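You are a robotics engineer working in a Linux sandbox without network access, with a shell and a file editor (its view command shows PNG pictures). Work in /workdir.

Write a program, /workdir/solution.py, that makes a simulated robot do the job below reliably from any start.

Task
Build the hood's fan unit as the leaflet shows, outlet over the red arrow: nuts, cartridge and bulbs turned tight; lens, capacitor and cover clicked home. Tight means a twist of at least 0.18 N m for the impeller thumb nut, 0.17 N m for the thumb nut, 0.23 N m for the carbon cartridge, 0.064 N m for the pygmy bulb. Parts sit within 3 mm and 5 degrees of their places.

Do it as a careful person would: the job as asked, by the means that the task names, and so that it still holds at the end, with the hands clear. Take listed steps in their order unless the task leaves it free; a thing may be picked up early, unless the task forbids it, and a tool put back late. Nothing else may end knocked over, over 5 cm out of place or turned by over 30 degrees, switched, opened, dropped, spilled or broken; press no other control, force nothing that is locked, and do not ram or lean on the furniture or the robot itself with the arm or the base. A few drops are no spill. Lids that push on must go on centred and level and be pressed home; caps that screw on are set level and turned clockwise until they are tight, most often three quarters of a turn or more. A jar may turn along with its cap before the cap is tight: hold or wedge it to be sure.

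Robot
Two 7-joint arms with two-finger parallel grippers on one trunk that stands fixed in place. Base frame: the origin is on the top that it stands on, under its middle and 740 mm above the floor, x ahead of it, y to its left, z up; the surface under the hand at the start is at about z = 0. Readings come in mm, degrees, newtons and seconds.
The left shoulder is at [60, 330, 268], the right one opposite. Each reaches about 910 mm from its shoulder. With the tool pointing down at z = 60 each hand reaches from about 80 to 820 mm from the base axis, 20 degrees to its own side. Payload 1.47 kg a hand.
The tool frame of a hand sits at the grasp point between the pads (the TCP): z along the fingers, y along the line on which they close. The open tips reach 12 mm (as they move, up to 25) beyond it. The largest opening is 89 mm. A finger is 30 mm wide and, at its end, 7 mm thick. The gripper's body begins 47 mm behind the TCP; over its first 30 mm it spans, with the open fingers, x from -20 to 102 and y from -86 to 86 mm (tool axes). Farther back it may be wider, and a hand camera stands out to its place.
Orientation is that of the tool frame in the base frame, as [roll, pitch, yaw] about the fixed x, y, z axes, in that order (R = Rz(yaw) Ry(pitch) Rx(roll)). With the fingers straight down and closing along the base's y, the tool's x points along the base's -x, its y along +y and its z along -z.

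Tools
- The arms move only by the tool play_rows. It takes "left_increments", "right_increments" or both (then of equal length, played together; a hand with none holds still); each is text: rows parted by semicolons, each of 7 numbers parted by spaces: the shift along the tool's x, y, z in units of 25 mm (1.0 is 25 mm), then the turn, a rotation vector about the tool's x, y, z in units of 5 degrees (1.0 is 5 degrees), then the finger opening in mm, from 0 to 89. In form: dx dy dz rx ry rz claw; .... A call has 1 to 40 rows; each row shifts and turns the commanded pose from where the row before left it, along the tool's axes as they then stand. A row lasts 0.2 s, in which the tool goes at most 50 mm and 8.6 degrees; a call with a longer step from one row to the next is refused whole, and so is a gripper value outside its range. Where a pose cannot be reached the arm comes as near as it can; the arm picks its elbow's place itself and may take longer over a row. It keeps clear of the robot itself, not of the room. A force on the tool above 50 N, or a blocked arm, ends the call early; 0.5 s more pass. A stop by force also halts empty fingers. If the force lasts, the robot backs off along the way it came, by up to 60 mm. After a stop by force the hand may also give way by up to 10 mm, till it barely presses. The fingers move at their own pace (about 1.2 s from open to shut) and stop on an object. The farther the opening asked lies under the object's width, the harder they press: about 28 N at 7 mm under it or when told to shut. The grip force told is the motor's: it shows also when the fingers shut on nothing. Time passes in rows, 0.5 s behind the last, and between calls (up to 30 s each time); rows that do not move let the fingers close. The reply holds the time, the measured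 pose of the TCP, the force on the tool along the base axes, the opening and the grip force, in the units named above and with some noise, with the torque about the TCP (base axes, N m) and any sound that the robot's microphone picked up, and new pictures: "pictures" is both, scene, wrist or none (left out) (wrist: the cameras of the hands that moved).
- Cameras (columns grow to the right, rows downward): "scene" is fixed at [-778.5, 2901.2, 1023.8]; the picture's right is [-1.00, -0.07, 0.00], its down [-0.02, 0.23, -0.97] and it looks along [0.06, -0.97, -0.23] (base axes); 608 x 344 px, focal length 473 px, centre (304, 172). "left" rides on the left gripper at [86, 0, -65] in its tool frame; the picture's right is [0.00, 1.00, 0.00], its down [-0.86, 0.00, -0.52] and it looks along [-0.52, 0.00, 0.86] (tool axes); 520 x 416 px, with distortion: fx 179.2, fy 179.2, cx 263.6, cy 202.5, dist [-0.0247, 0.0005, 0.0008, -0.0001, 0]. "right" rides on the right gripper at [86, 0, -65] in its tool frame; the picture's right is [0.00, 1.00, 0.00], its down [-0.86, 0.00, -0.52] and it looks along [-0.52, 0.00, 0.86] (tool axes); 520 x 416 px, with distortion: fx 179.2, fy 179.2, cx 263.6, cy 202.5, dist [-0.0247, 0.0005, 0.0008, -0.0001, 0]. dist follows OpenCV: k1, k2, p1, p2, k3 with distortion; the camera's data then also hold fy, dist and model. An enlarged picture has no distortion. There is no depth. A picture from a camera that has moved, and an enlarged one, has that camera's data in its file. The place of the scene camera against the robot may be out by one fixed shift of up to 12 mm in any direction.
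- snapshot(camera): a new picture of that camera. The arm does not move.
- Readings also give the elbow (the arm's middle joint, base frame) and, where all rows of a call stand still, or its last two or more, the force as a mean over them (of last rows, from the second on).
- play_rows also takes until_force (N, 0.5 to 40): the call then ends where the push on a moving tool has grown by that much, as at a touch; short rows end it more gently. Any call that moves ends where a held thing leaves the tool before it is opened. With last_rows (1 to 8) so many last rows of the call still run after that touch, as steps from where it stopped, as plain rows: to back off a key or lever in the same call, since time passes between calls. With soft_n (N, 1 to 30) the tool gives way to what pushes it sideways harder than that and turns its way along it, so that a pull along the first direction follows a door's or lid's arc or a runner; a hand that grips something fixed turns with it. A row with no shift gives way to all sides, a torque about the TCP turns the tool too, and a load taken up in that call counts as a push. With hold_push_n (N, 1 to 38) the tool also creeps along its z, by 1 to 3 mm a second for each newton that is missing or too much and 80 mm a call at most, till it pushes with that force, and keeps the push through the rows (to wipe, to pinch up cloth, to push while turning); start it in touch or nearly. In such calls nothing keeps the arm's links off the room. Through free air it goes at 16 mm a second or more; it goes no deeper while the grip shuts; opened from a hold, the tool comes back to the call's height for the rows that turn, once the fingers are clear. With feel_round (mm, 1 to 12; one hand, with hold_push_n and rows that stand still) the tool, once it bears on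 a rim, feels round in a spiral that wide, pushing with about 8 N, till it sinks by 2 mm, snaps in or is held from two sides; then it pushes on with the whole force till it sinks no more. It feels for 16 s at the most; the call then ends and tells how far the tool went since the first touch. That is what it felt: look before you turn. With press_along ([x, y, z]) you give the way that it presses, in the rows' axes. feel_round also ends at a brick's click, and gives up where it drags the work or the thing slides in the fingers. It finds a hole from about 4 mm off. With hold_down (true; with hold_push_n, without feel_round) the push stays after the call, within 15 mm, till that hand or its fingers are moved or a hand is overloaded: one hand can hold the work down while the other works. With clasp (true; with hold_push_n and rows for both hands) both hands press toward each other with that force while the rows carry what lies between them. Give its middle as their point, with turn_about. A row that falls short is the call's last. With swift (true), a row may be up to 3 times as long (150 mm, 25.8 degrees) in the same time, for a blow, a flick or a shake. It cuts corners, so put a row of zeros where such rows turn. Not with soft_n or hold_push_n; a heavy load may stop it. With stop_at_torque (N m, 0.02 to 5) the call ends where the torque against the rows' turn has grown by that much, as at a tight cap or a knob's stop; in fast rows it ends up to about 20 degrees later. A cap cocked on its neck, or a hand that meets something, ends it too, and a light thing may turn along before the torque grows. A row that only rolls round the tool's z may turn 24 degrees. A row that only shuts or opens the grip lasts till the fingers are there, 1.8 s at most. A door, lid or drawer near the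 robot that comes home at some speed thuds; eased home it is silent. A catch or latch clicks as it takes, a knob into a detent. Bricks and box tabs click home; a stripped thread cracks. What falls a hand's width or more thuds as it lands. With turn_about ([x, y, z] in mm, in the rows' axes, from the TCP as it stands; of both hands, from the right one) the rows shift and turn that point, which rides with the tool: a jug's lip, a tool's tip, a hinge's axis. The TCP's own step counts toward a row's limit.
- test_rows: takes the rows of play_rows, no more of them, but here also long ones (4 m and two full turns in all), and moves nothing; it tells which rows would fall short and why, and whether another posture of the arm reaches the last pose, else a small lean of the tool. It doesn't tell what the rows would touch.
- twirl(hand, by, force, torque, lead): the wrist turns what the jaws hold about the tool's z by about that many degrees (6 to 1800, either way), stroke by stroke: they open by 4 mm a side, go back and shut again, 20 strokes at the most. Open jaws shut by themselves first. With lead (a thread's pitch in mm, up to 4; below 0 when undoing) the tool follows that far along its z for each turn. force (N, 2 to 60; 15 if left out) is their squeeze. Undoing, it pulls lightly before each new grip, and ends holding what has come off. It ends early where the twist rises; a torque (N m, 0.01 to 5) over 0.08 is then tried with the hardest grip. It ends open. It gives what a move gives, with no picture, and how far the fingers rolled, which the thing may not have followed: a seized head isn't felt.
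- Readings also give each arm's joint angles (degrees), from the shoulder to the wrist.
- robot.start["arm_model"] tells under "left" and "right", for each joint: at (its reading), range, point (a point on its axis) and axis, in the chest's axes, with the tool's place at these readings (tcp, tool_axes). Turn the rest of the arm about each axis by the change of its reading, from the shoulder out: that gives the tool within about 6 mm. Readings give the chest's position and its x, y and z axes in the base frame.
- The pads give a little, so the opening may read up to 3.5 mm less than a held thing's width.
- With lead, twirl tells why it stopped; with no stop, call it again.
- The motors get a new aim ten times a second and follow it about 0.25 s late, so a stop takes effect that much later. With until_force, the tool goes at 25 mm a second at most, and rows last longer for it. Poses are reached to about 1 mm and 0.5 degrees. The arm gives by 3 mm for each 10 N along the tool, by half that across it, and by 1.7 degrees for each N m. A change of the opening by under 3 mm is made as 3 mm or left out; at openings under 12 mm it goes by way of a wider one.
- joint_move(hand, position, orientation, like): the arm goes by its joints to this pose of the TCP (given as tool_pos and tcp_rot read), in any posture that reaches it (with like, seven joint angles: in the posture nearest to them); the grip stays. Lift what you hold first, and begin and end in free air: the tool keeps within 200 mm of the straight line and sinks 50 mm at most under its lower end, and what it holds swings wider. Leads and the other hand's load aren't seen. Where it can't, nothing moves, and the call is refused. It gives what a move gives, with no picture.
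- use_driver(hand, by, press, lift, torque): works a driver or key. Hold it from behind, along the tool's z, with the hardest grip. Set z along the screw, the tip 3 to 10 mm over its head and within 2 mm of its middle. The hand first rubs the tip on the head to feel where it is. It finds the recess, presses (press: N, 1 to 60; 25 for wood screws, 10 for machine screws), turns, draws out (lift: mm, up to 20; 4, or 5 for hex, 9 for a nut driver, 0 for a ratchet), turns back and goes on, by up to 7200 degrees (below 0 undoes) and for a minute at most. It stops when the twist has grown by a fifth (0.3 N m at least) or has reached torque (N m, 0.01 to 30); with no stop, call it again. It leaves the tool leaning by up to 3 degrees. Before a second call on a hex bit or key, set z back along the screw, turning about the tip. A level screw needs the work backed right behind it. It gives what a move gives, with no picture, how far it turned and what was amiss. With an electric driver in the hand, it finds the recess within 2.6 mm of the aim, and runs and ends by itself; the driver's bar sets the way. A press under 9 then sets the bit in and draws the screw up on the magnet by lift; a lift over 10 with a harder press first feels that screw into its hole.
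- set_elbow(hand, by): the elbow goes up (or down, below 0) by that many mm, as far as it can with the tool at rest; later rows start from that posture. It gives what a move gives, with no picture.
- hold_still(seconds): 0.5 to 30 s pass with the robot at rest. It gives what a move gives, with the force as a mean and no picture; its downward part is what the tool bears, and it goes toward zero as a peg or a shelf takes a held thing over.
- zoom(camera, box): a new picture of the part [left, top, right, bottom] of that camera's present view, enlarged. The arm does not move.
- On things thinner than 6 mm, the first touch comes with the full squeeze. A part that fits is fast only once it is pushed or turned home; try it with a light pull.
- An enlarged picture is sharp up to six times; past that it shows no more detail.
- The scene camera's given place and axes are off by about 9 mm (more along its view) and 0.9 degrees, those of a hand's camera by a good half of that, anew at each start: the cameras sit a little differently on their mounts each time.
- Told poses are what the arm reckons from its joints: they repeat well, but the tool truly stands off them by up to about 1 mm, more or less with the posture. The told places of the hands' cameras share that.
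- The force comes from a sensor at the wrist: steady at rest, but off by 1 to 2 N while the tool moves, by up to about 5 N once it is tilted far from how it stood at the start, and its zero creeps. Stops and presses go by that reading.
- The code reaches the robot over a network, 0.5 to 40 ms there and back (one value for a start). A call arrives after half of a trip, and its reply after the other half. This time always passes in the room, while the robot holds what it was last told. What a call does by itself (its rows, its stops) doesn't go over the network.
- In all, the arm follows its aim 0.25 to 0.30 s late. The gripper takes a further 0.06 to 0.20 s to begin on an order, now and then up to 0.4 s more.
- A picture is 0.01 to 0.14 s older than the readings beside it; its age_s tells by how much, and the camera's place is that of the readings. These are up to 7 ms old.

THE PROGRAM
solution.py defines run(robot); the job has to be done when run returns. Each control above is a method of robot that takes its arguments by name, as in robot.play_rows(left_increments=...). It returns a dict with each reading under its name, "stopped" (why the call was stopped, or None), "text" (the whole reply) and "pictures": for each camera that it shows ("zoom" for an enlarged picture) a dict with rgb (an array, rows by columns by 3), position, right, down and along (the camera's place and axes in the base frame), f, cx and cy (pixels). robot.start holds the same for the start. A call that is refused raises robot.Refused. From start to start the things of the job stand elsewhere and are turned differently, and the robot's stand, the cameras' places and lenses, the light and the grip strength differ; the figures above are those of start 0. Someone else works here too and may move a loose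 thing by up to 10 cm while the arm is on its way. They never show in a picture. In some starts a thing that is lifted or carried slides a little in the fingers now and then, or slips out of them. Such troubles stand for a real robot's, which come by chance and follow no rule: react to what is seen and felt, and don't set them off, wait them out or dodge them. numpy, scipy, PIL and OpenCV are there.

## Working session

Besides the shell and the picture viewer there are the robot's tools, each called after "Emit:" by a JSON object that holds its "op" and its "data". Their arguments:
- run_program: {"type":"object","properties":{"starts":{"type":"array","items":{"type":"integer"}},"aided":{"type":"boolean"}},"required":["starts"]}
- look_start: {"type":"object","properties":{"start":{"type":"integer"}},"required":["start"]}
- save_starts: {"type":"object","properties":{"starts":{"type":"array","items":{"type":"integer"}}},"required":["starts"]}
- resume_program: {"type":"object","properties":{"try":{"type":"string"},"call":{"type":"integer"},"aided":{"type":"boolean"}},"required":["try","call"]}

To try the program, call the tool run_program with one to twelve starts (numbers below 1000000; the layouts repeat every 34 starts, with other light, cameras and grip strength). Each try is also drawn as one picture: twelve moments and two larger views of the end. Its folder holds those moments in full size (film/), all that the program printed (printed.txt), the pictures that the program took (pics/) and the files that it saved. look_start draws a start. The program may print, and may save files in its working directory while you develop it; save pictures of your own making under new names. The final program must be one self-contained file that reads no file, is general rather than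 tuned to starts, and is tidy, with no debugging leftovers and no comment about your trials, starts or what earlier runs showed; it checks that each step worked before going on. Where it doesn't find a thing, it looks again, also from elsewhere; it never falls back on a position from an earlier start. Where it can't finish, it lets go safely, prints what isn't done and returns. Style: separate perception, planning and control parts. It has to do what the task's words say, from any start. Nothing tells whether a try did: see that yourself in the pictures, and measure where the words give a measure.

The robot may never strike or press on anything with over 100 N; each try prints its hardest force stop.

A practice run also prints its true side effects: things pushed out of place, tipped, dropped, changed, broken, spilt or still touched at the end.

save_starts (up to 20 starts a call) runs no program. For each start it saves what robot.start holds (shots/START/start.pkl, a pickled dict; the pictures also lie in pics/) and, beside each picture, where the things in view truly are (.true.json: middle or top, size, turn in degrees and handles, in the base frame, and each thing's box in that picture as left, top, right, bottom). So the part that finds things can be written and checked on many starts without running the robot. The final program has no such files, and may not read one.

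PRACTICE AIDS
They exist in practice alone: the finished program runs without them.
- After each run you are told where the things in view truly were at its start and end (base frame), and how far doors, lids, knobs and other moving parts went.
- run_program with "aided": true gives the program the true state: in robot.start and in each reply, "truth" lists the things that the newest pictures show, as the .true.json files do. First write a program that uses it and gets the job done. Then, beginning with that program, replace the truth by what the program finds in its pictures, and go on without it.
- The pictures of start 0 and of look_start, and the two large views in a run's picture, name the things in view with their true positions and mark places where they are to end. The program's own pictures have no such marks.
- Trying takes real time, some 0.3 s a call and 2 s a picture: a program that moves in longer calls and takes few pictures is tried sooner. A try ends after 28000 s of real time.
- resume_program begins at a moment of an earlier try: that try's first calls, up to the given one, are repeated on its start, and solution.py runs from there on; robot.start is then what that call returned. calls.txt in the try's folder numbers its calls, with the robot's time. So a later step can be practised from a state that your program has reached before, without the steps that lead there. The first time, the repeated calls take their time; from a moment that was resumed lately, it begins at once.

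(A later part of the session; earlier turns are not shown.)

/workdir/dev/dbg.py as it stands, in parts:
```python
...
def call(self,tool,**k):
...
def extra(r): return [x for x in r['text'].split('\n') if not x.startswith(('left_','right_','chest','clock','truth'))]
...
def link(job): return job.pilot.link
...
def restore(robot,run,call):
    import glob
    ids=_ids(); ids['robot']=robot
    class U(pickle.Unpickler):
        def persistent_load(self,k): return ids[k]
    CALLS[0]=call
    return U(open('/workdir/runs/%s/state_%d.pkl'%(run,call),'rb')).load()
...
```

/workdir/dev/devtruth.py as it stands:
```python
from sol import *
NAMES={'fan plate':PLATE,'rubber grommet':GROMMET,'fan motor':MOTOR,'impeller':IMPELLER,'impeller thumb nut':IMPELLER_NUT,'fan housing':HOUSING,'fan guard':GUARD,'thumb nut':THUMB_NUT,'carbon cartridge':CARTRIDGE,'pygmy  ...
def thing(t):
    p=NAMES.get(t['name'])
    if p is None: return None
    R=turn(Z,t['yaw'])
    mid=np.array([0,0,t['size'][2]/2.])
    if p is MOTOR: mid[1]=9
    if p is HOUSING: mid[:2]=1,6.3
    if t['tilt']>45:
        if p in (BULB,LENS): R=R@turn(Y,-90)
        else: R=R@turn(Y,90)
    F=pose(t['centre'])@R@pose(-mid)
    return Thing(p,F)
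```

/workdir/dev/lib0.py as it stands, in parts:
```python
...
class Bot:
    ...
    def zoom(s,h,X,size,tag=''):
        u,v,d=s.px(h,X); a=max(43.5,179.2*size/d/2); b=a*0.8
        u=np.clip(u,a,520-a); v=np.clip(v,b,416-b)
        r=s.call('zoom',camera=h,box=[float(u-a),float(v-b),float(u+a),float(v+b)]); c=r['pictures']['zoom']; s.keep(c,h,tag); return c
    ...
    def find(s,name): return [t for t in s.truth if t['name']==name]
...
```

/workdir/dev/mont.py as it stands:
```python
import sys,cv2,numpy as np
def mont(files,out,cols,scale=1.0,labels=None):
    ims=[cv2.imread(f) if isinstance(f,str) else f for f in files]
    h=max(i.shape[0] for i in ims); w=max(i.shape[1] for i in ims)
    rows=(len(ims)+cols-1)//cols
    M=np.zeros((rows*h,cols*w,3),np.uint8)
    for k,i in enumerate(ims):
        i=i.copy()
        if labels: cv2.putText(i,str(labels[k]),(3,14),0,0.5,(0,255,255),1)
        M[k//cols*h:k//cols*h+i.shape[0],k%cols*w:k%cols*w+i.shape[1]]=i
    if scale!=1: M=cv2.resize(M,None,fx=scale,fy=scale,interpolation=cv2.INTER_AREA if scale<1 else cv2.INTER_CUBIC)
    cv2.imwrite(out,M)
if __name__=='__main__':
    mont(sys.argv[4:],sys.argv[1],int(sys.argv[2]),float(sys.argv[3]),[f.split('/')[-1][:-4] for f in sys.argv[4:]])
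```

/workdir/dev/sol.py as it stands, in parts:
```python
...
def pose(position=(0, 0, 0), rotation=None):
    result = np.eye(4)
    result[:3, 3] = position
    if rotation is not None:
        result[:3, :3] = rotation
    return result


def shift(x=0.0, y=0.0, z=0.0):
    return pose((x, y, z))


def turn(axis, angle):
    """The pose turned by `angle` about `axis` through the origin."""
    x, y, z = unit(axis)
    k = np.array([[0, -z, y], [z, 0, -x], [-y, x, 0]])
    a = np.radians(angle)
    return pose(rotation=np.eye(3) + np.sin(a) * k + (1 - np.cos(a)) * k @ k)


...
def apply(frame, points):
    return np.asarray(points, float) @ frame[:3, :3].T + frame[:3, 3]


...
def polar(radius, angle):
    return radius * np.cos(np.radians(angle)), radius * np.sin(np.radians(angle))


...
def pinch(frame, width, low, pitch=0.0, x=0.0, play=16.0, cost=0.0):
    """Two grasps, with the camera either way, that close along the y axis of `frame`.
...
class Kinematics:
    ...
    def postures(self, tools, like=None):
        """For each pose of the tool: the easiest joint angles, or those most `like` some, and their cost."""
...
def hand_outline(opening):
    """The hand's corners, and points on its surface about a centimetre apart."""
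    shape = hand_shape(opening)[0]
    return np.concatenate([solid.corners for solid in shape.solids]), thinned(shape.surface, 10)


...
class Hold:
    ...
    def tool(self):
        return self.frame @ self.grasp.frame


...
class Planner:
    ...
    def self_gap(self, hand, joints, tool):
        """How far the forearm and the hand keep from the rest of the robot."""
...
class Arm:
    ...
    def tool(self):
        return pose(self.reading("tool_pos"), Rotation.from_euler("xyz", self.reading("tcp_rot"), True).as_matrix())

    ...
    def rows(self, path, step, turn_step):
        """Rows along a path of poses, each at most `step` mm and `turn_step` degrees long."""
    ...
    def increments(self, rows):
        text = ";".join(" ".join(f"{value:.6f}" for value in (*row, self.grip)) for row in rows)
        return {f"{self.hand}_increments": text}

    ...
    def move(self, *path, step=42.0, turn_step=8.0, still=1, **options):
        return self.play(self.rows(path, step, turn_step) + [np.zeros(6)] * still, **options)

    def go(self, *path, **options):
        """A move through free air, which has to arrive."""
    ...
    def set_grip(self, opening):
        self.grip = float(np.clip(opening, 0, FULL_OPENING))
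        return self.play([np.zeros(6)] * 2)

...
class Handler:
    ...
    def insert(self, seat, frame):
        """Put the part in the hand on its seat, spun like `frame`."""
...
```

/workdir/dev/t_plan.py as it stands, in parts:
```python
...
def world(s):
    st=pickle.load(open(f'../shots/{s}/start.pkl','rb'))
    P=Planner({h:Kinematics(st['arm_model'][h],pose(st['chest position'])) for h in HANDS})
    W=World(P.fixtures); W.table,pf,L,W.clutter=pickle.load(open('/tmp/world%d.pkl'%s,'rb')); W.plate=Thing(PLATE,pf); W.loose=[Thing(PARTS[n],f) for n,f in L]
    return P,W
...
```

```bash
cd /workdir && cat src/b_parts.py | sed -n 1,200p
```

```text
# =============================================================================
# Models: the hand, the parts, and where the leaflet puts them
# =============================================================================

FULL_OPENING = 89.0
FINGER_HALF_WIDTH = 15.0
CAMERA = pose((86, 0, -65), np.array([[0, 1, 0], [-0.856, 0, -0.517], [-0.517, 0, 0.856]]).T)


def finger_reach(opening):
    """How far the fingertips stand beyond the TCP."""
    return np.sqrt(55.0 ** 2 - (opening / 2 - 9) ** 2) - 29.5


@lru_cache(maxsize=None)
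def hand_shape(opening):
    """The gripper and its camera in the tool frame."""
    def slab(half_width, profile):
        return Hull([(x, y, z) for x in (-half_width, half_width) for y, z in profile])

    def box(x, y, z):
        return Hull(list(itertools.product(x, y, z)))

    pad, tip = opening / 2, finger_reach(opening)
    knuckle, rise = 56 + 0.35 * opening, -36 - 0.36 * max(opening, 15)
    finger = [(pad, tip), (pad + 7, tip), (pad + 15, tip - 18), (pad + 15, tip - 43), (pad, tip - 43)]
    linkage = [(pad + 2, tip - 41), (pad + 16, tip - 41), (knuckle, rise), (knuckle, rise - 14), (52, -88), (10, -52)]
    solids = [slab(half_width, [(side * y, z) for y, z in profile])
              for side in (-1, 1) for half_width, profile in ((FINGER_HALF_WIDTH, finger), (13, linkage))]
    solids.append(Hull([(a * x, b * 52, z) for a in (-1, 1) for b in (-1, 1) for x, z in ((23, -47), (38, -157))]))
    solids.append(Hull([(*polar(46, a), z) for a in range(0, 360, 45) for z in (-157, -215)]))
    solids.append(box((-57, -25), (-18, 18), (-122, -82)))
    camera = [box((74, 111), (-14, 14), (-99, -61)), box((30, 100), (-8, 8), (-132, -94))]
    return Shape(solids + camera), Shape(solids)


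@dataclass(eq=False)
class Grasp:
    frame: np.ndarray   # the tool in the part's frame
    width: float        # of the part between the pads
    opening: float      # of the fingers on the way there
    cost: float = 0.0


def pinch(frame, width, low, pitch=0.0, x=0.0, play=16.0, cost=0.0):
    """Two grasps, with the camera either way, that close along the y axis of `frame`.

    The hand comes down that frame's z axis, leaning by `pitch` toward its x axis. The fingertips
    end with their middle at `x` and their lowest corner at the height `low`.
    """
    tips = shift(x, 0, low + FINGER_HALF_WIDTH * abs(np.sin(np.radians(pitch))))
    tool = frame @ tips @ turn(Y, pitch) @ shift(z=finger_reach(width)) @ turn(Y, 180)
    return [Grasp(tool @ turn(Z, flip), width, min(width + play, FULL_OPENING), cost) for flip in (0, 180)]


def squat_grasps(width, low):
    """Grasps on an upright round part: from straight above or, at a cost, leaning."""
    return [grasp for pitch, x in ((0, 0), (15, -6), (30, -7), (45, -8))
            for grasp in pinch(pose(), width, low, pitch, x, cost=pitch / 5)]


def edge_grasps(width, low, leaning=((20, 7),)):
    """Grasps on an upright round part that stands close to something: with little play, by the fingers' edges."""
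    return [grasp for pitch, x in ((0, 0), (0, 10), *leaning)
            for grasp in pinch(pose(), width, low, pitch, x, 6.5, abs(x) / 5 + pitch / 10)]


def righting_grasps(width, low, pitches, cost=0.0):
    """Grasps on a round part that serve both where it stands and where it lies."""
    return [grasp for pitch in pitches for grasp in pinch(
        pose(), width, low, pitch, FINGER_HALF_WIDTH * np.cos(np.radians(pitch)) - width / 2 + 2, play=20, cost=cost)]


def slender_grasps(width, low):
    return pinch(pose(), width, low + 7) + righting_grasps(width, low, (30, 45, 60, 90), 1.0)


def upended(height, grasps):
    """The same grasps for a part of this height that stands on its head."""
    return [replace(grasp, frame=shift(z=height) @ turn(X, 180) @ grasp.frame) for grasp in grasps]


def cramped_grasps(width, low, places, cost=0.0):
    """Grasps with hardly any play on a lying round part, at these places (height on its axis, pitch)."""
    return [grasp for z, pitch in places
            for grasp in pinch(shift(z=z) @ turn(Y, 90), width, low, pitch, play=6.5, cost=cost + abs(pitch) / 15)]


def pressing(top):
    """The fingertips, a little apart, on the middle of a part's top."""
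    leaning = [grasp for pitch, x in ((15, -13), (30, -12), (45, -10), (60, -7))
               for grasp in pinch(pose(), 11, top, pitch, x, play=0, cost=3 + pitch / 6)]
    return pinch(pose(), 11, top, play=0)[:1] + leaning


def spins(count):
    return [turn(Z, 360 * i / count) for i in range(count)]


@dataclass(eq=False)
class Part:
    name: str
    shape: Shape
    colours: dict = field(default_factory=dict)                # its main colour, and the solids that show others
    symmetry: list = field(default_factory=lambda: spins(1))   # poses that leave the part as it is
    grasps: list = field(default_factory=list)
    rests: list = field(default_factory=lambda: [pose()])      # how it can stand or lie on the table
    last_resorts: list = field(default_factory=list)           # grasps for where there is no room for the others
    turnovers: list = field(default_factory=list)              # grasps for where it has fallen the wrong way up
    turned_to: float = 90.0                                    # the tilt at which it is let go from those
    tilts: tuple = (25, 50, 90)                                # at which it may lie after a fall
    squeeze: float = 9.0                                       # how far under its width the fingers aim
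    ends_alike: bool = False                                   # whether its outline leaves open which end is up

    def tilted(self, angle):
        """Its pose on the table, tilted about its y axis."""
        frame = turn(Y, angle) @ pose(-self.shape.middle)
        return shift(z=-apply(frame, self.shape.surface)[:, 2].min()) @ frame

    @cached_property
    def spills(self):
        """How it may lie after a fall: at rest, leaning on something, on its side or on its head."""
        return self.rests + [self.tilted(angle) for angle in self.tilts]


@dataclass(eq=False)
class Thing:
    """A part at a place in the base frame."""
    part: Part
    frame: np.ndarray

    @property
    def middle(self):
        return apply(self.frame, self.part.shape.middle)

    def surface(self):
        return apply(self.frame, self.part.shape.surface)

    def hides(self, points, eye, margin):
        back = inverse(self.frame)
        return self.part.shape.hides(apply(back, points), apply(back, eye), margin)


def lying(radius, length):
    return shift(-length / 2, 0, radius) @ turn(Y, 90)


ROUND = spins(24)
PLATE_TOP = 12.0
FAN = np.array([-45.0, 28.0])
STUDS = [FAN + polar(36, angle) for angle in (90, 210, 330)]
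RODS = [FAN + (side * 89, 0) for side in (-1, 1)]
LAMP, TERMINAL, CLIP = np.array([112.0, 28.0]), np.array([-90.0, -90.0]), np.array([30.0, -90.0])
SOCKETS = [LAMP + (0, side * 35) for side in (-1, 1)]
ARROW = [(-117, 102.5, PLATE_TOP), (-87, 102.5, PLATE_TOP), (-102, 121, PLATE_TOP)]

PLATE = Part("plate", Shape(
    [Block((300, 250), 4, PLATE_TOP, rims="t"), Block((41, 121), PLATE_TOP, 20, LAMP, rims="tv"),
     Block((45, 29), PLATE_TOP, 23.3, TERMINAL, rims="tv"), Round(16.7, PLATE_TOP, 26, CLIP, bore=13),
     Hull([*ARROW, *(ARROW - 6 * Z)]),
     *[Round(3, PLATE_TOP, 32, at, rims="b") for at in STUDS],
     *[Round(2.9, PLATE_TOP, 120, at, rims="b") for at in RODS],
     *[Round(12.4, 20, 40, at, bore=7.5) for at in SOCKETS]],
    [*[circle(*(TERMINAL + (x, y)), 24.5, 2.85) for x in (-13, 0, 13) for y in (-7, 7)],
     *outline(ARROW)]),
    {"pale": None, "dark": 3, "red": 4},
    grasps=[grasp for y in (-40, 40) for grasp in pinch(shift(*(LAMP + (0, y))) @ turn(Z, 90), 41, 13.5)])

GROMMET = Part("grommet", Shape([Round(8.9, 0, 9, bore=3.5)]), {"orange": None}, ROUND, squat_grasps(17.8, 1.8),
               last_resorts=edge_grasps(17.8, 1.8, [(20, -5), (35, -7)]),
               turnovers=righting_grasps(17.8, 1.0, (90, 70)), turned_to=35, squeeze=7.5)

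MOTOR = Part("motor", Shape(
    [Round(26.1, 0, 36.6, rims="b"), Round(9, 36.6, 39.4), Round(3, 39.4, 60, rims="b"),
     *[Round(8.75, 0, 2.8, polar(36, angle), bore=3.58, rims="tT") for angle in (90, 210, 330)]],
    [circle(0, 0, 8.4, 26.2), circle(0, 0, 28.6, 26.2)]),
    {"pale": None}, spins(3),
    [grasp for angle in range(0, 60, 15) for pitch in (0, -17, 17, -32, 32)
     for grasp in pinch(turn(Z, angle), 52.2, 13.5, pitch, cost=abs(pitch) / 8)])

IMPELLER = Part("impeller", Shape(
    [Round(55, 33.5, 36, bore=43.8), Round(54, 0, 3.5, rims="b"), Round(53, 3.5, 33.5, bore=45, rims=""),
     Round(10.55, 3.5, 8.35, bore=3.5)]),
    {"grey": None}, ROUND,
    [grasp for pitch in (0, -17, 17, -32, 32)
     for grasp in pinch(shift(y=48.2), 13.6, 12, pitch, play=14, cost=abs(pitch) / 8)])

IMPELLER_NUT = Part("impeller nut", Shape([Round(7.8, 0, 16.2, rims="b"), Round(12.7, 16.2, 27.1)]),
                    {"red": None}, ROUND, squat_grasps(25.2, 13) + righting_grasps(25.2, 6, (45, 60), 14.0),
                    last_resorts=edge_grasps(25.2, 13), turnovers=upended(27.1, righting_grasps(25.2, 1.8, (35, 55, 90))),
                    tilts=(25, 50, 73, 90, 180))

VOLUTE = Scroll((-180, 122), (80.9, 66.85), 4, 90)
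HOUSING = Part("housing", Shape(
    [VOLUTE, Block((4, 89.5), 0, 90, (-78.9, 44.75), rims="tb"), Block((4, 38.5), 0, 90, (-34.2, 70.25)),
     Block((48.7, 28.1), 87, 90, (-56.55, 75.45), rims="t"),
     *[Round(8.65, 0, 90, (side * 89, 0), bore=3.6) for side in (-1, 1)]]),
    {"dark": None},
```

```bash
cd /workdir && ls runs/042_start200 | head -40; ls runs/042_start200/pics | head -5; cat dev/t_plan.py; cat dev/off.py; grep -n "def hand_shape" -A28 src/*.py
```

```text
calls.txt
exam_219.pkl
exam_260.pkl
exam_300.pkl
exam_344.pkl
exam_385.pkl
exam_426.pkl
exam_466.pkl
exam_511.pkl
exam_551.pkl
exam_591.pkl
f_c0097_001_grommet.jpg
f_c0099_002_grommet.jpg
f_c0120_003_grommet.jpg
f_c0123_004_grommet.jpg
f_c0126_005_grommet.jpg
f_c0130_006_grommet.jpg
f_c0130_007_grommet.jpg
f_c0131_008_plate.jpg
f_c0131_009_plate.jpg
f_c0138_010_grommet.jpg
f_c0146_011_grommet.jpg
f_c0181_012_grommet.jpg
f_c0227_013_grommet.jpg
f_c0308_014_grommet.jpg
f_c0352_015_grommet.jpg
f_c0388_016_grommet.jpg
f_c0474_017_grommet.jpg
f_c0514_018_grommet.jpg
f_c0599_019_grommet.jpg
fall_207.pkl
fall_248.pkl
fall_288.pkl
fall_333.pkl
fall_373.pkl
fall_414.pkl
fall_454.pkl
fall_499.pkl
fall_540.pkl
fall_579.pkl
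000_left.json
000_left.png
000_right.json
000_right.png
000_scene.json
import time,pickle,sys,sol
from devtruth import *
np.set_printoptions(precision=0,suppress=True,linewidth=180)
PARTS={p.name:p for p in vars(sol).values() if isinstance(p,Part)}
def world(s):
    st=pickle.load(open(f'../shots/{s}/start.pkl','rb'))
    P=Planner({h:Kinematics(st['arm_model'][h],pose(st['chest position'])) for h in HANDS})
    W=World(P.fixtures); W.table,pf,L,W.clutter=pickle.load(open('/tmp/world%d.pkl'%s,'rb')); W.plate=Thing(PLATE,pf); W.loose=[Thing(PARTS[n],f) for n,f in L]
    return P,W
if __name__=='__main__':
  for s in map(int,sys.argv[1:]):
    P,W=world(s); t0=time.time(); line=[]
    for h in HANDS:
        sw=P.calibration_sweep(h,W.plate,World.room(W,*W.loose))
        if not sw or sw.last-sw.first<230: line.append('CAL %s %s'%(h,sw and (sw.first,sw.last)))
    for seat in STEPS:
        goal=W.plate.frame@seat.frame; out=[]
        th=min([t for t in W.loose if t.part is seat.part],key=lambda t:np.linalg.norm(t.middle-goal[:3,3])); worst=0
        for k in range(5):
            r=P.transfer(th,goal,seat.entry+15,W.room(th))
            if not r: out.append('NONE at %s'%th.middle); worst=99; break
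            a,b,fin=r; out.append('%s%d %.0f,%.0f'%(a.hand[0],(seat.part.grasps+seat.part.last_resorts).index(a.grasp),a.cost,b.cost)); worst=max(worst,a.cost,b.cost)
            if fin: break
            th.frame=b.frame
        if seat.thread:
            g=seat.part.grasps[0]; sws=[P.sweep(h,goal@g.frame,g.width+SLACK,W.room(th),40) for h in HANDS]
            wd=max([x.last-x.first for x in sws if x],default=0)
            if wd<(100 if seat.part is BULB else 220): out.append('SWEEP %d'%wd); worst=99
        if seat.clicks or seat.part is GROMMET:
            c=min([h.cost for h in P.holds(pressing(seat.part.shape.high[2]),ROUND,goal,W.room(th)).values()],default=99)
            if c>11: out.append('PRESS %.0f'%c); worst=99
        if worst>11 or len(out)>1: line.append('%s: %s'%(seat.name,' > '.join(out)))
        W.loose.remove(th); W.mounted[seat]=seat.frame
    print(s,'%.0fs'%(time.time()-t0),' | '.join(line),flush=True)
"""offline helpers: load pictures of a run with the saved state"""
import dbg,sol,json,glob,os,re
from dbg import *
dbg.SAVE[0]=False
def state(run,call=None):
    calls=sorted(int(re.findall(r'(\d+).pkl',f)[0]) for f in glob.glob('/workdir/runs/%s/state_*.pkl'%run))
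    c=max(x for x in calls if call is None or x<=call)
    return dbg.restore(None,run,c)
def pic(run,n,job,hand):
    b='/workdir/runs/%s/pics/%03d_zoom'%(run,n)
    d=json.load(open(b+'.json')); d['rgb']=cv2.imread(b+'.png')[...,::-1].copy()
    return Picture(d,job.pilot.arms[hand].eye,list(job.planner.fixtures))
def nums(run): return sorted(int(os.path.basename(f).split('_')[0]) for f in glob.glob('/workdir/runs/%s/pics/*_zoom.json'%run))
def near(run,point,dist):
    out=[]
    for n in nums(run):
        d=json.load(open('/workdir/runs/%s/pics/%03d_zoom.json'%(run,n)))
        v=np.array(point)-d['position']
        if np.linalg.norm(v)<dist:
            l=np.array([d['right'],d['down'],d['along']])@v
            u=l[:2]/l[2]*d['f']+[d['cx'],d['cy']]
            if l[2]>0 and 100<u[0]<420 and 80<u[1]<340: out.append(n)
    return out
def zoom_times(run):
    ts=[float(l.split()[1]) for l in open('/workdir/runs/%s/calls.txt'%run) if l.split()[-1]=='zoom' or ' zoom' in l]
    return list(zip(nums(run),ts))
def states(run): return sorted(int(re.findall(r'(\d+).pkl',f)[0]) for f in glob.glob('/workdir/runs/%s/state_*.pkl'%run))
def pic_with_hand(run,n,job,hand,width):
    p=pic(run,n,job,hand); d=json.load(open('/workdir/runs/%s/pics/%03d_zoom.json'%(run,n)))
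    tool=pose(d['position'],np.array([d['right'],d['down'],d['along']]).T)@inverse(CAMERA)
    p.blinds=[Thing(Part('h',hand_shape(round(width))[1]),tool),*p.blinds]; return p
src/b_parts.py:18:def hand_shape(opening):
src/b_parts.py-19-    """The gripper and its camera in the tool frame."""
src/b_parts.py-20-    def slab(half_width, profile):
src/b_parts.py-21-        return Hull([(x, y, z) for x in (-half_width, half_width) for y, z in profile])
src/b_parts.py-22-
src/b_parts.py-23-    def box(x, y, z):
src/b_parts.py-24-        return Hull(list(itertools.product(x, y, z)))
src/b_parts.py-25-
src/b_parts.py-26-    pad, tip = opening / 2, finger_reach(opening)
src/b_parts.py-27-    knuckle, rise = 56 + 0.35 * opening, -36 - 0.36 * max(opening, 15)
src/b_parts.py-28-    finger = [(pad, tip), (pad + 7, tip), (pad + 15, tip - 18), (pad + 15, tip - 43), (pad, tip - 43)]
src/b_parts.py-29-    linkage = [(pad + 2, tip - 41), (pad + 16, tip - 41), (knuckle, rise), (knuckle, rise - 14), (52, -88), (10, -52)]
src/b_parts.py-30-    solids = [slab(half_width, [(side * y, z) for y, z in profile])
src/b_parts.py-31-              for side in (-1, 1) for half_width, profile in ((FINGER_HALF_WIDTH, finger), (13, linkage))]
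src/b_parts.py-32-    solids.append(Hull([(a * x, b * 52, z) for a in (-1, 1) for b in (-1, 1) for x, z in ((23, -47), (38, -157))]))
src/b_parts.py-33-    solids.append(Hull([(*polar(46, a), z) for a in range(0, 360, 45) for z in (-157, -215)]))
src/b_parts.py-34-    solids.append(box((-57, -25), (-18, 18), (-122, -82)))
src/b_parts.py-35-    camera = [box((74, 111), (-14, 14), (-99, -61)), box((30, 100), (-8, 8), (-132, -94))]
src/b_parts.py-36-    return Shape(solids + camera), Shape(solids)
src/b_parts.py-37-
src/b_parts.py-38-
src/b_parts.py-39-@dataclass(eq=False)
src/b_parts.py-40-class Grasp:
src/b_parts.py-41-    frame: np.ndarray   # the tool in the part's frame
src/b_parts.py-42-    width: float        # of the part between the pads
src/b_parts.py-43-    opening: float      # of the fingers on the way there
src/b_parts.py-44-    cost: float = 0.0
src/b_parts.py-45-
src/b_parts.py-46-
```

```bash
cd /workdir && cat > solution.py <<'E'
import sys
sys.path.insert(0,'/workdir/dev')
from dbg import *
def run(robot):
    job=restore(robot,'042_start200',138); L=link(job); L.readings=robot.start
    arm=job.pilot.arms['right']; arm.aim=arm.tool; arm.grip=arm.width
    print(arm.tool, arm.joints)
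    for t in job.world.loose: print(t.part.name,t.middle)
    print(job.world.plate.frame)
    r=robot.snapshot(camera='scene')
    P=job.planner
    for dz in (20,40,60,70,75,80,85):
        goal=shift(z=-dz)@arm.aim
        for step in (42,5):
            r=L.call('test_rows',**arm.increments(arm.rows([goal],step,8)))
            print(dz,step,extra(r),P.self_gap('right',arm.kinematics.postures([goal])[0][0],goal))
    r=arm.move(shift(z=-66)@arm.aim,step=5,until_force=7); print(extra(r),arm.tool[:3,3],arm.joints)
    r=robot.zoom(camera='scene',box=[150,60,450,230])
    r=robot.snapshot(camera='right')
E
```

```text
(no output)
```

Emit:
{"op": "resume_program", "data": {"try": "042_start200", "call": 146}}

```text
start 200: the program ran to its end; ended at 186 s after 18 calls; force stops 0; side effects: none; picture: runs/044_start200/film.png
truly, at the start (base frame, mm): fan plate middle [345.0, 181.0, 60.0], turned -90.0 degrees; rubber grommet middle [325.0, 426.0, 5.0], turned -133.0 degrees; rubber grommet middle [143.0, 299.0, 5.0], turned 17.0 degrees; rubber grommet middle [102.0, 213.0, 5.0], turned 121.0 degrees; fan motor middle [198.0, 418.0, 30.0], turned 12.0 degrees; impeller middle [239.0, 581.0, 18.0], turned -41.0 degrees; fan housing middle [453.0, 463.0, 45.0], turned -82.0 degrees; fan guard middle [304.0, -87.0, 11.0], turned -90.0 degrees; impeller thumb nut middle [420.0, 665.0, 14.0], turned 27.0 degrees; thumb nut middle [419.0, -317.0, 9.0], turned -80.0 degrees; thumb nut middle [83.0, -117.0, 9.0], turned 94.0 degrees; carbon cartridge middle [469.0, -73.0, 20.0], turned -92.0 degrees; pygmy bulb middle [528.0, 255.0, 33.0], turned -102.0 degrees; pygmy bulb middle [516.0, 200.0, 33.0], turned -102.0 degrees; lamp lens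 middle [433.0, -236.0, 38.0], turned -90.0 degrees; capacitor middle [587.0, -185.0, 12.0], turned -132.0 degrees
truly, at the end (base frame, mm): fan plate middle [345.0, 181.0, 60.0], turned -90.0 degrees; rubber grommet middle [409.0, 226.0, 17.0], turned -173.0 degrees; rubber grommet middle [143.0, 299.0, 5.0], turned 17.0 degrees; rubber grommet middle [102.0, 213.0, 5.0], turned 121.0 degrees; fan motor middle [198.0, 418.0, 30.0], turned 12.0 degrees; impeller middle [239.0, 581.0, 18.0], turned -41.0 degrees; fan housing middle [453.0, 463.0, 45.0], turned -82.0 degrees; fan guard middle [304.0, -87.0, 11.0], turned -90.0 degrees; impeller thumb nut middle [420.0, 665.0, 14.0], turned 27.0 degrees; thumb nut middle [419.0, -317.0, 9.0], turned -80.0 degrees; thumb nut middle [83.0, -117.0, 9.0], turned 94.0 degrees; carbon cartridge middle [469.0, -73.0, 20.0], turned -92.0 degrees; pygmy bulb middle [528.0, 255.0, 33.0], turned -102.0 degrees; pygmy bulb middle [516.0, 200.0, 33.0], turned -102.0 degrees; lamp lens middle [433.0, -236.0, 38.0], turned -90.0 degrees; capacitor middle [587.0, -185.0, 12.0], turned -132.0 degrees
0.0 degrees; no clear posture reaches the last pose from here)"] 6.031138027000637
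60 42 ["right hand would fall short: row 1, 2 (row 1: the arm would meet the robot's body; short by 24.0 mm and 0.0 degrees; no clear posture reaches the last pose from here)"] 6.031138027000637
60 5 ["right hand would fall short: row 2, 3, 4, 5, 6, 7, 8, 9, 10, 11, 12 (row 2: the arm would meet the robot's body; short by 4.0 mm and 0.0 degrees; no clear posture reaches the last pose from here)"] 6.031138027000637
70 42 ["right hand would fall short: row 1, 2 (row 1: the arm would meet the robot's body; short by 29.0 mm and 0.0 degrees; no clear posture reaches the last pose from here)"] 6.031138027000637
70 5 ["right hand would fall short: row 2, 3, 4, 5, 6, 7, 8, 9, 10, 11, 12, 13, 14 (row 2: the arm would meet the robot's body; short by 4.0 mm and 0.0 degrees; no clear posture reaches the last pose from here)"] 6.031138027000637
75 42 ["right hand would fall short: row 1, 2 (row 1: the arm would meet the robot's body; short by 31.0 mm and 0.0 degrees; no clear posture reaches the last pose from here)"] 6.031138027000637
75 5 ["right hand would fall short: row 2, 3, 4, 5, 6, 7, 8, 9, 10, 11, 12, 13, 14, 15 (row 2: the arm would meet the robot's body; short by 4.0 mm and 0.0 degrees; no clear posture reaches the last pose from here)"] 6.031138027000637
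80 42 ["right hand would fall short: row 1, 2 (row 1: the arm would meet the robot's body; short by 34.0 mm and 0.0 degrees; no clear posture reaches the last pose from here)"] 6.031138027000637
80 5 ["right hand would fall short: row 2, 3, 4, 5, 6, 7, 8, 9, 10, 11, 12, 13, 14, 15, 16 (row 2: the arm would meet the robot's body; short by 4.0 mm and 0.0 degrees; no clear posture reaches the last pose from here)"] 6.031138027000637
85 42 ["right hand would fall short: row 1, 2, 3 (row 1: the arm would meet the robot's body; short by 22.0 mm and 0.0 degrees; no clear posture reaches the last pose from here)"] 6.031138027000637
85 5 ["right hand would fall short: row 2, 3, 4, 5, 6, 7, 8, 9, 10, 11, 12, 13, 14, 15, 16, 17 (row 2: the arm would meet the robot's body; short by 4.0 mm and 0.0 degrees; no clear posture reaches the last pose from here)"] 6.031138027000637
["right hand out of reach, approached as far as the arm can: row 3 (row 3: the arm would meet the robot's body; short by 5.0 mm and 0.0 degrees)", "right joints allow a turn about the tool's z of: [20.0, 0.0]"] [149.4 296.5 109.8] [66.7 40.   7.9 83.8 28.6 60.9 72.7]
```

```bash
cd /workdir && head -30 runs/044_start200/printed.txt | cut -c1-260; ls runs/044_start200/pics | tail -6
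```

```text
[[  0.84  -0.26  -0.48 150.7 ]
 [ -0.22  -0.97   0.13 296.3 ]
 [ -0.5   -0.    -0.87 116.2 ]
 [  0.     0.     0.     1.  ]] [66.6 39.6  7.8 83.4 28.5 61.7 72.9]
housing [452.64 463.29  45.  ]
impeller [239.84 581.64  18.  ]
cartridge [469.57 -71.84  19.75]
leaflet [666.08 168.53 134.  ]
guard [305.14 -85.69  10.5 ]
capacitor [ 588.03 -183.08   12.4 ]
cover [529.84  95.21  10.95]
burner crown [ 254.4  -388.61    7.  ]
motor [199.25 418.    30.  ]
lens [ 433.46 -234.     38.  ]
bulb holder [523.5  227.73  10.  ]
grommet [103.45 212.96   4.5 ]
grommet [144.22 298.39   4.5 ]
impeller nut [421.29 665.37  13.55]
thumb nut [ 419.86 -315.51    8.4 ]
bulb [518.04 200.2   32.5 ]
bulb [529.77 255.    32.5 ]
thumb nut [  84.32 -116.94    8.4 ]
[[ -0.01   1.    -0.   345.9 ]
 [ -1.    -0.01  -0.   180.74]
 [ -0.     0.     1.     0.54]
 [  0.     0.     0.     1.  ]]
20 42 ["right hand would fall short: row 1 (row 1: the arm would meet the robot's body; short by 14.0 mm and 0.0 degrees; no clear posture reaches the last pose from here)"] 7.746765698409163
20 5 ["right hand would fall short: row 2, 3, 4 (row 2: the arm would meet the robot's body; short by 4.0 mm and 0.0 degrees; no clear posture reaches the last pose from here)"] 7.746765698409163
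40 42 ["right hand would fall short: row 1 (row 1: the arm would meet the robot's body; short by 34.0 mm and 0.0 degrees; no clear posture reaches the last pose from here)"] 6.031138027000637
40 5 ["right hand would fall short: row 2, 3, 4, 5, 6, 7, 8 (row 2: the arm would meet the robot's body; short by 4.0 mm and 0.0 degrees; no clear posture reaches the last pose from here)"] 6.031138027000637
169_scene.json
169_scene.png
185_zoom.json
185_zoom.png
186_right.json
186_right.png
```

```bash
cd /workdir && python dev/mont.py v/a.png 2 1.5 runs/044_start200/pics/185_zoom.png runs/044_start200/pics/186_right.png runs/044_start200/pics/169_scene.png
```

```text
(no output)
```

View /workdir/v/a.png

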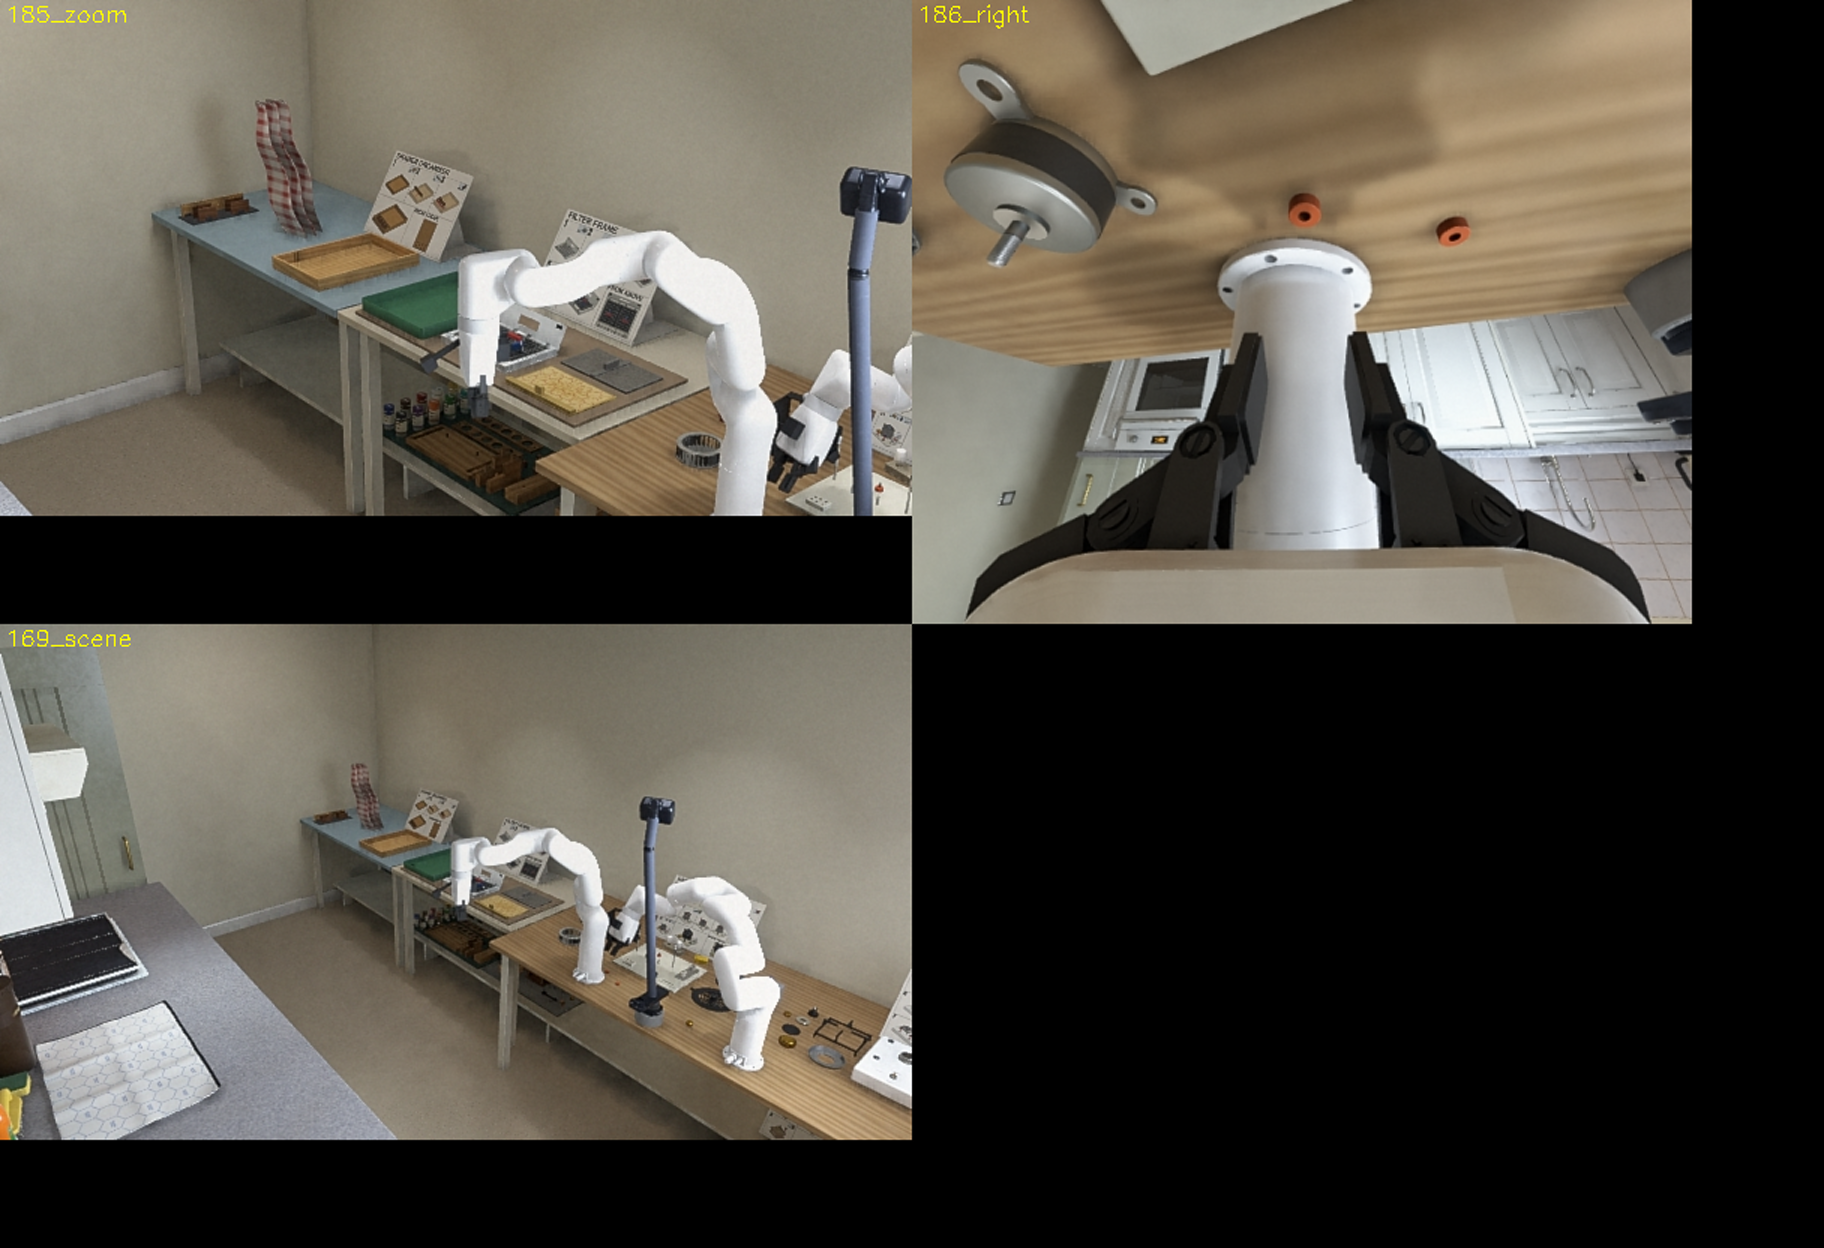

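```bash
cd /workdir && cat > solution.py <<'E'
import sys
sys.path.insert(0,'/workdir/dev')
from dbg import *
def run(robot):
    job=restore(robot,'042_start200',138); L=link(job); L.readings=robot.start
    arm=job.pilot.arms['right']; arm.aim=arm.tool; arm.grip=arm.width
    P=job.planner; base=np.array([60,330.])
    arm.go(shift(40,-15,20)@arm.aim)
    def gaps(tool,op):
        c,s=hand_outline(op); g=apply(tool,np.r_[c,s]); d=np.linalg.norm(g[:,:2]-base,axis=1)
        return [round(d[(g[:,2]>a)&(g[:,2]<=b)].min(initial=999)) for a,b in ((-9,40),(40,80),(80,120),(120,170),(170,230),(230,400))]
    for op,actual in ((24,24),(24,89),(89,24),(40,40)):
      arm.set_grip(actual); arm.grip=op
      for az in (-20,-60):
        for pitch in (0,10,15,20,30,45) if op==actual==24 else (20,30):
          for dz in (0,) if pitch not in (30,) or op!=24 or actual!=24 else (0,30,60,80,100):
            def tool(r): return shift(*(base+polar(r,az)),dz)@turn(Z,az)@[g for g in pinch(pose(),17.8,1.8,pitch,0) if g.frame[0,0]>0][0].frame
            lo,hi,why=50,150,''
            for _ in range(7):
                m=(lo+hi)/2
                r=L.call('test_rows',**arm.increments(arm.rows([shift(z=60)@tool(170),tool(170),tool(m)],30,8)))
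                if 'short by' in r['text']: lo=m; t=r['text']; why=t[t.find('(row'):][:60]
                else: hi=m
            print(op,actual,'az',az,'pitch',pitch,'dz',dz,'r',round(hi,1),gaps(tool(hi),op),round(P.self_gap('right',arm.kinematics.postures([tool(hi)])[0][0],tool(hi)),1),why)
E
```

```text
(no output)
```

Emit:
{"op": "resume_program", "data": {"try": "042_start200", "call": 146}}

```text
start 200: the program ran to its end; ended at 194 s after 229 calls; force stops 0; side effects: none; picture: runs/045_start200/film.png
truly, at the start (base frame, mm): fan plate middle [345.0, 181.0, 60.0], turned -90.0 degrees; rubber grommet middle [325.0, 426.0, 5.0], turned -133.0 degrees; rubber grommet middle [143.0, 299.0, 5.0], turned 17.0 degrees; rubber grommet middle [102.0, 213.0, 5.0], turned 121.0 degrees; fan motor middle [198.0, 418.0, 30.0], turned 12.0 degrees; impeller middle [239.0, 581.0, 18.0], turned -41.0 degrees; fan housing middle [453.0, 463.0, 45.0], turned -82.0 degrees; fan guard middle [304.0, -87.0, 11.0], turned -90.0 degrees; impeller thumb nut middle [420.0, 665.0, 14.0], turned 27.0 degrees; thumb nut middle [419.0, -317.0, 9.0], turned -80.0 degrees; thumb nut middle [83.0, -117.0, 9.0], turned 94.0 degrees; carbon cartridge middle [469.0, -73.0, 20.0], turned -92.0 degrees; pygmy bulb middle [528.0, 255.0, 33.0], turned -102.0 degrees; pygmy bulb middle [516.0, 200.0, 33.0], turned -102.0 degrees; lamp lens middle [433.0, -236.0, 38.0], turned -90.0 degrees; capacitor middle [587.0, -185.0, 12.0], turned -132.0 degrees
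truly, at the end (base frame, mm): fan plate middle [345.0, 181.0, 60.0], turned -90.0 degrees; rubber grommet middle [143.0, 299.0, 5.0], turned 17.0 degrees; rubber grommet middle [102.0, 213.0, 5.0], turned 121.0 degrees; fan motor middle [198.0, 418.0, 30.0], turned 12.0 degrees; impeller middle [239.0, 581.0, 18.0], turned -41.0 degrees; fan housing middle [453.0, 463.0, 45.0], turned -82.0 degrees; fan guard middle [304.0, -87.0, 11.0], turned -90.0 degrees; terminal cover middle [528.0, 96.0, 11.0], turned 113.0 degrees; bulb holder middle [522.0, 228.0, 10.0], turned -102.0 degrees
 85, 87, 63, 92, 104] -8.6 (row 11: the arm would meet the robot's body; short by 4.0 m
24 24 az -60 pitch 20 dz 0 r 81.2 [68, 81, 86, 65, 100, 116] -5.7 (row 11: the arm would meet the robot's body; short by 4.0 m
24 24 az -60 pitch 30 dz 0 r 78.1 [66, 80, 97, 84, 130, 152] 5.3 (row 11: the arm would meet the robot's body; short by 4.0 m
24 24 az -60 pitch 30 dz 30 r 88.3 [94, 76, 96, 94, 99, 147] 14.1 (row 11: the arm would meet the robot's body; short by 4.0 m
24 24 az -60 pitch 30 dz 60 r 88.3 [999, 76, 81, 107, 94, 140] 15.2 (row 11: the arm would meet the robot's body; short by 4.0 m
24 24 az -60 pitch 30 dz 80 r 76.6 [999, 999, 65, 79, 82, 97] 7.8 (row 11: the arm would meet the robot's body; short by 4.0 m
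24 24 az -60 pitch 30 dz 100 r 76.6 [999, 999, 65, 69, 83, 82] 10.4 (row 11: the arm would meet the robot's body; short by 4.0 m
24 24 az -60 pitch 45 dz 0 r 75.8 [66, 86, 115, 113, 172, 999] 7.7 (row 12: the arm would meet the robot's body; short by 3.0 m
24 89 az -20 pitch 20 dz 0 r 85.2 [72, 85, 90, 69, 104, 120] -1.8 (row 7: the arm would meet the robot's body; short by 4.0 mm
24 89 az -20 pitch 30 dz 0 r 73.4 [62, 76, 92, 79, 125, 148] 1.5 (row 8: the arm would meet the robot's body; short by 3.0 mm
24 89 az -60 pitch 20 dz 0 r 78.9 [66, 79, 84, 63, 98, 114] -7.9 (row 11: the arm would meet the robot's body; short by 4.0 m
24 89 az -60 pitch 30 dz 0 r 71.9 [60, 74, 91, 78, 123, 146] 0.1 (row 11: the arm would meet the robot's body; short by 4.0 m
89 24 az -20 pitch 20 dz 0 r 88.3 [90, 98, 93, 72, 107, 123] 1.2 (row 7: the arm would meet the robot's body; short by 4.0 mm
89 24 az -20 pitch 30 dz 0 r 85.2 [90, 98, 104, 91, 137, 159] 11.5 (row 7: the arm would meet the robot's body; short by 4.0 mm
89 24 az -60 pitch 20 dz 0 r 81.2 [84, 92, 86, 65, 100, 116] -5.7 (row 11: the arm would meet the robot's body; short by 4.0 m
89 24 az -60 pitch 30 dz 0 r 78.1 [84, 92, 97, 84, 130, 152] 5.3 (row 11: the arm would meet the robot's body; short by 4.0 m
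40 40 az -20 pitch 20 dz 0 r 87.5 [76, 86, 92, 72, 107, 122] 0.5 (row 7: the arm would meet the robot's body; short by 4.0 mm
40 40 az -20 pitch 30 dz 0 r 84.4 [75, 89, 103, 90, 136, 159] 10.9 (row 7: the arm would meet the robot's body; short by 4.0 mm
40 40 az -60 pitch 20 dz 0 r 81.2 [70, 80, 86, 65, 100, 116] -5.7 (row 11: the arm would meet the robot's body; short by 4.0 m
40 40 az -60 pitch 30 dz 0 r 78.1 [69, 82, 97, 84, 130, 152] 5.3 (row 11: the arm would meet the robot's body; short by 4.0 m
```

```bash
cd /workdir && cat runs/045_start200/printed.txt | cut -c1-200
```

```text
24 24 az -20 pitch 0 dz 0 r 125.8 [111, 111, 69, 69, 80, 80] -4.0 (row 8: the arm would meet the robot's body; short by 3.0 mm
24 24 az -20 pitch 10 dz 0 r 106.2 [92, 99, 71, 69, 93, 101] -2.3 (row 7: the arm would meet the robot's body; short by 4.0 mm
24 24 az -20 pitch 15 dz 0 r 96.1 [83, 92, 94, 70, 99, 111] -1.7 (row 7: the arm would meet the robot's body; short by 3.0 mm
24 24 az -20 pitch 20 dz 0 r 88.3 [75, 88, 93, 72, 107, 123] 1.2 (row 7: the arm would meet the robot's body; short by 4.0 mm
24 24 az -20 pitch 30 dz 0 r 85.2 [73, 87, 104, 91, 137, 159] 11.5 (row 7: the arm would meet the robot's body; short by 4.0 mm
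24 24 az -20 pitch 30 dz 30 r 95.3 [101, 83, 103, 101, 106, 154] 20.5 (row 7: the arm would meet the robot's body; short by 3.0 mm
24 24 az -20 pitch 30 dz 60 r 95.3 [999, 83, 88, 114, 101, 147] 21.6 (row 7: the arm would meet the robot's body; short by 3.0 mm
24 24 az -20 pitch 30 dz 80 r 82.8 [999, 999, 71, 85, 88, 104] 13.3 (row 7: the arm would meet the robot's body; short by 4.0 mm
24 24 az -20 pitch 30 dz 100 r 82.8 [999, 999, 71, 76, 89, 88] 15.9 (row 8: the arm would meet the robot's body; short by 3.0 mm
24 24 az -20 pitch 45 dz 0 r 82.8 [73, 93, 122, 120, 179, 999] 13.9 (row 8: the arm would meet the robot's body; short by 3.0 mm
24 24 az -60 pitch 0 dz 0 r 118.8 [104, 104, 62, 62, 73, 73] -11.0 (row 11: the arm would meet the robot's body; short by 4.0 m
24 24 az -60 pitch 10 dz 0 r 99.2 [85, 92, 64, 62, 86, 94] -9.2 (row 11: the arm would meet the robot's body; short by 4.0 m
24 24 az -60 pitch 15 dz 0 r 89.1 [76, 85, 87, 63, 92, 104] -8.6 (row 11: the arm would meet the robot's body; short by 4.0 m
24 24 az -60 pitch 20 dz 0 r 81.2 [68, 81, 86, 65, 100, 116] -5.7 (row 11: the arm would meet the robot's body; short by 4.0 m
24 24 az -60 pitch 30 dz 0 r 78.1 [66, 80, 97, 84, 130, 152] 5.3 (row 11: the arm would meet the robot's body; short by 4.0 m
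24 24 az -60 pitch 30 dz 30 r 88.3 [94, 76, 96, 94, 99, 147] 14.1 (row 11: the arm would meet the robot's body; short by 4.0 m
24 24 az -60 pitch 30 dz 60 r 88.3 [999, 76, 81, 107, 94, 140] 15.2 (row 11: the arm would meet the robot's body; short by 4.0 m
24 24 az -60 pitch 30 dz 80 r 76.6 [999, 999, 65, 79, 82, 97] 7.8 (row 11: the arm would meet the robot's body; short by 4.0 m
24 24 az -60 pitch 30 dz 100 r 76.6 [999, 999, 65, 69, 83, 82] 10.4 (row 11: the arm would meet the robot's body; short by 4.0 m
24 24 az -60 pitch 45 dz 0 r 75.8 [66, 86, 115, 113, 172, 999] 7.7 (row 12: the arm would meet the robot's body; short by 3.0 m
24 89 az -20 pitch 20 dz 0 r 85.2 [72, 85, 90, 69, 104, 120] -1.8 (row 7: the arm would meet the robot's body; short by 4.0 mm
24 89 az -20 pitch 30 dz 0 r 73.4 [62, 76, 92, 79, 125, 148] 1.5 (row 8: the arm would meet the robot's body; short by 3.0 mm
24 89 az -60 pitch 20 dz 0 r 78.9 [66, 79, 84, 63, 98, 114] -7.9 (row 11: the arm would meet the robot's body; short by 4.0 m
24 89 az -60 pitch 30 dz 0 r 71.9 [60, 74, 91, 78, 123, 146] 0.1 (row 11: the arm would meet the robot's body; short by 4.0 m
89 24 az -20 pitch 20 dz 0 r 88.3 [90, 98, 93, 72, 107, 123] 1.2 (row 7: the arm would meet the robot's body; short by 4.0 mm
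89 24 az -20 pitch 30 dz 0 r 85.2 [90, 98, 104, 91, 137, 159] 11.5 (row 7: the arm would meet the robot's body; short by 4.0 mm
89 24 az -60 pitch 20 dz 0 r 81.2 [84, 92, 86, 65, 100, 116] -5.7 (row 11: the arm would meet the robot's body; short by 4.0 m
89 24 az -60 pitch 30 dz 0 r 78.1 [84, 92, 97, 84, 130, 152] 5.3 (row 11: the arm would meet the robot's body; short by 4.0 m
40 40 az -20 pitch 20 dz 0 r 87.5 [76, 86, 92, 72, 107, 122] 0.5 (row 7: the arm would meet the robot's body; short by 4.0 mm
40 40 az -20 pitch 30 dz 0 r 84.4 [75, 89, 103, 90, 136, 159] 10.9 (row 7: the arm would meet the robot's body; short by 4.0 mm
40 40 az -60 pitch 20 dz 0 r 81.2 [70, 80, 86, 65, 100, 116] -5.7 (row 11: the arm would meet the robot's body; short by 4.0 m
40 40 az -60 pitch 30 dz 0 r 78.1 [69, 82, 97, 84, 130, 152] 5.3 (row 11: the arm would meet the robot's body; short by 4.0 m
```

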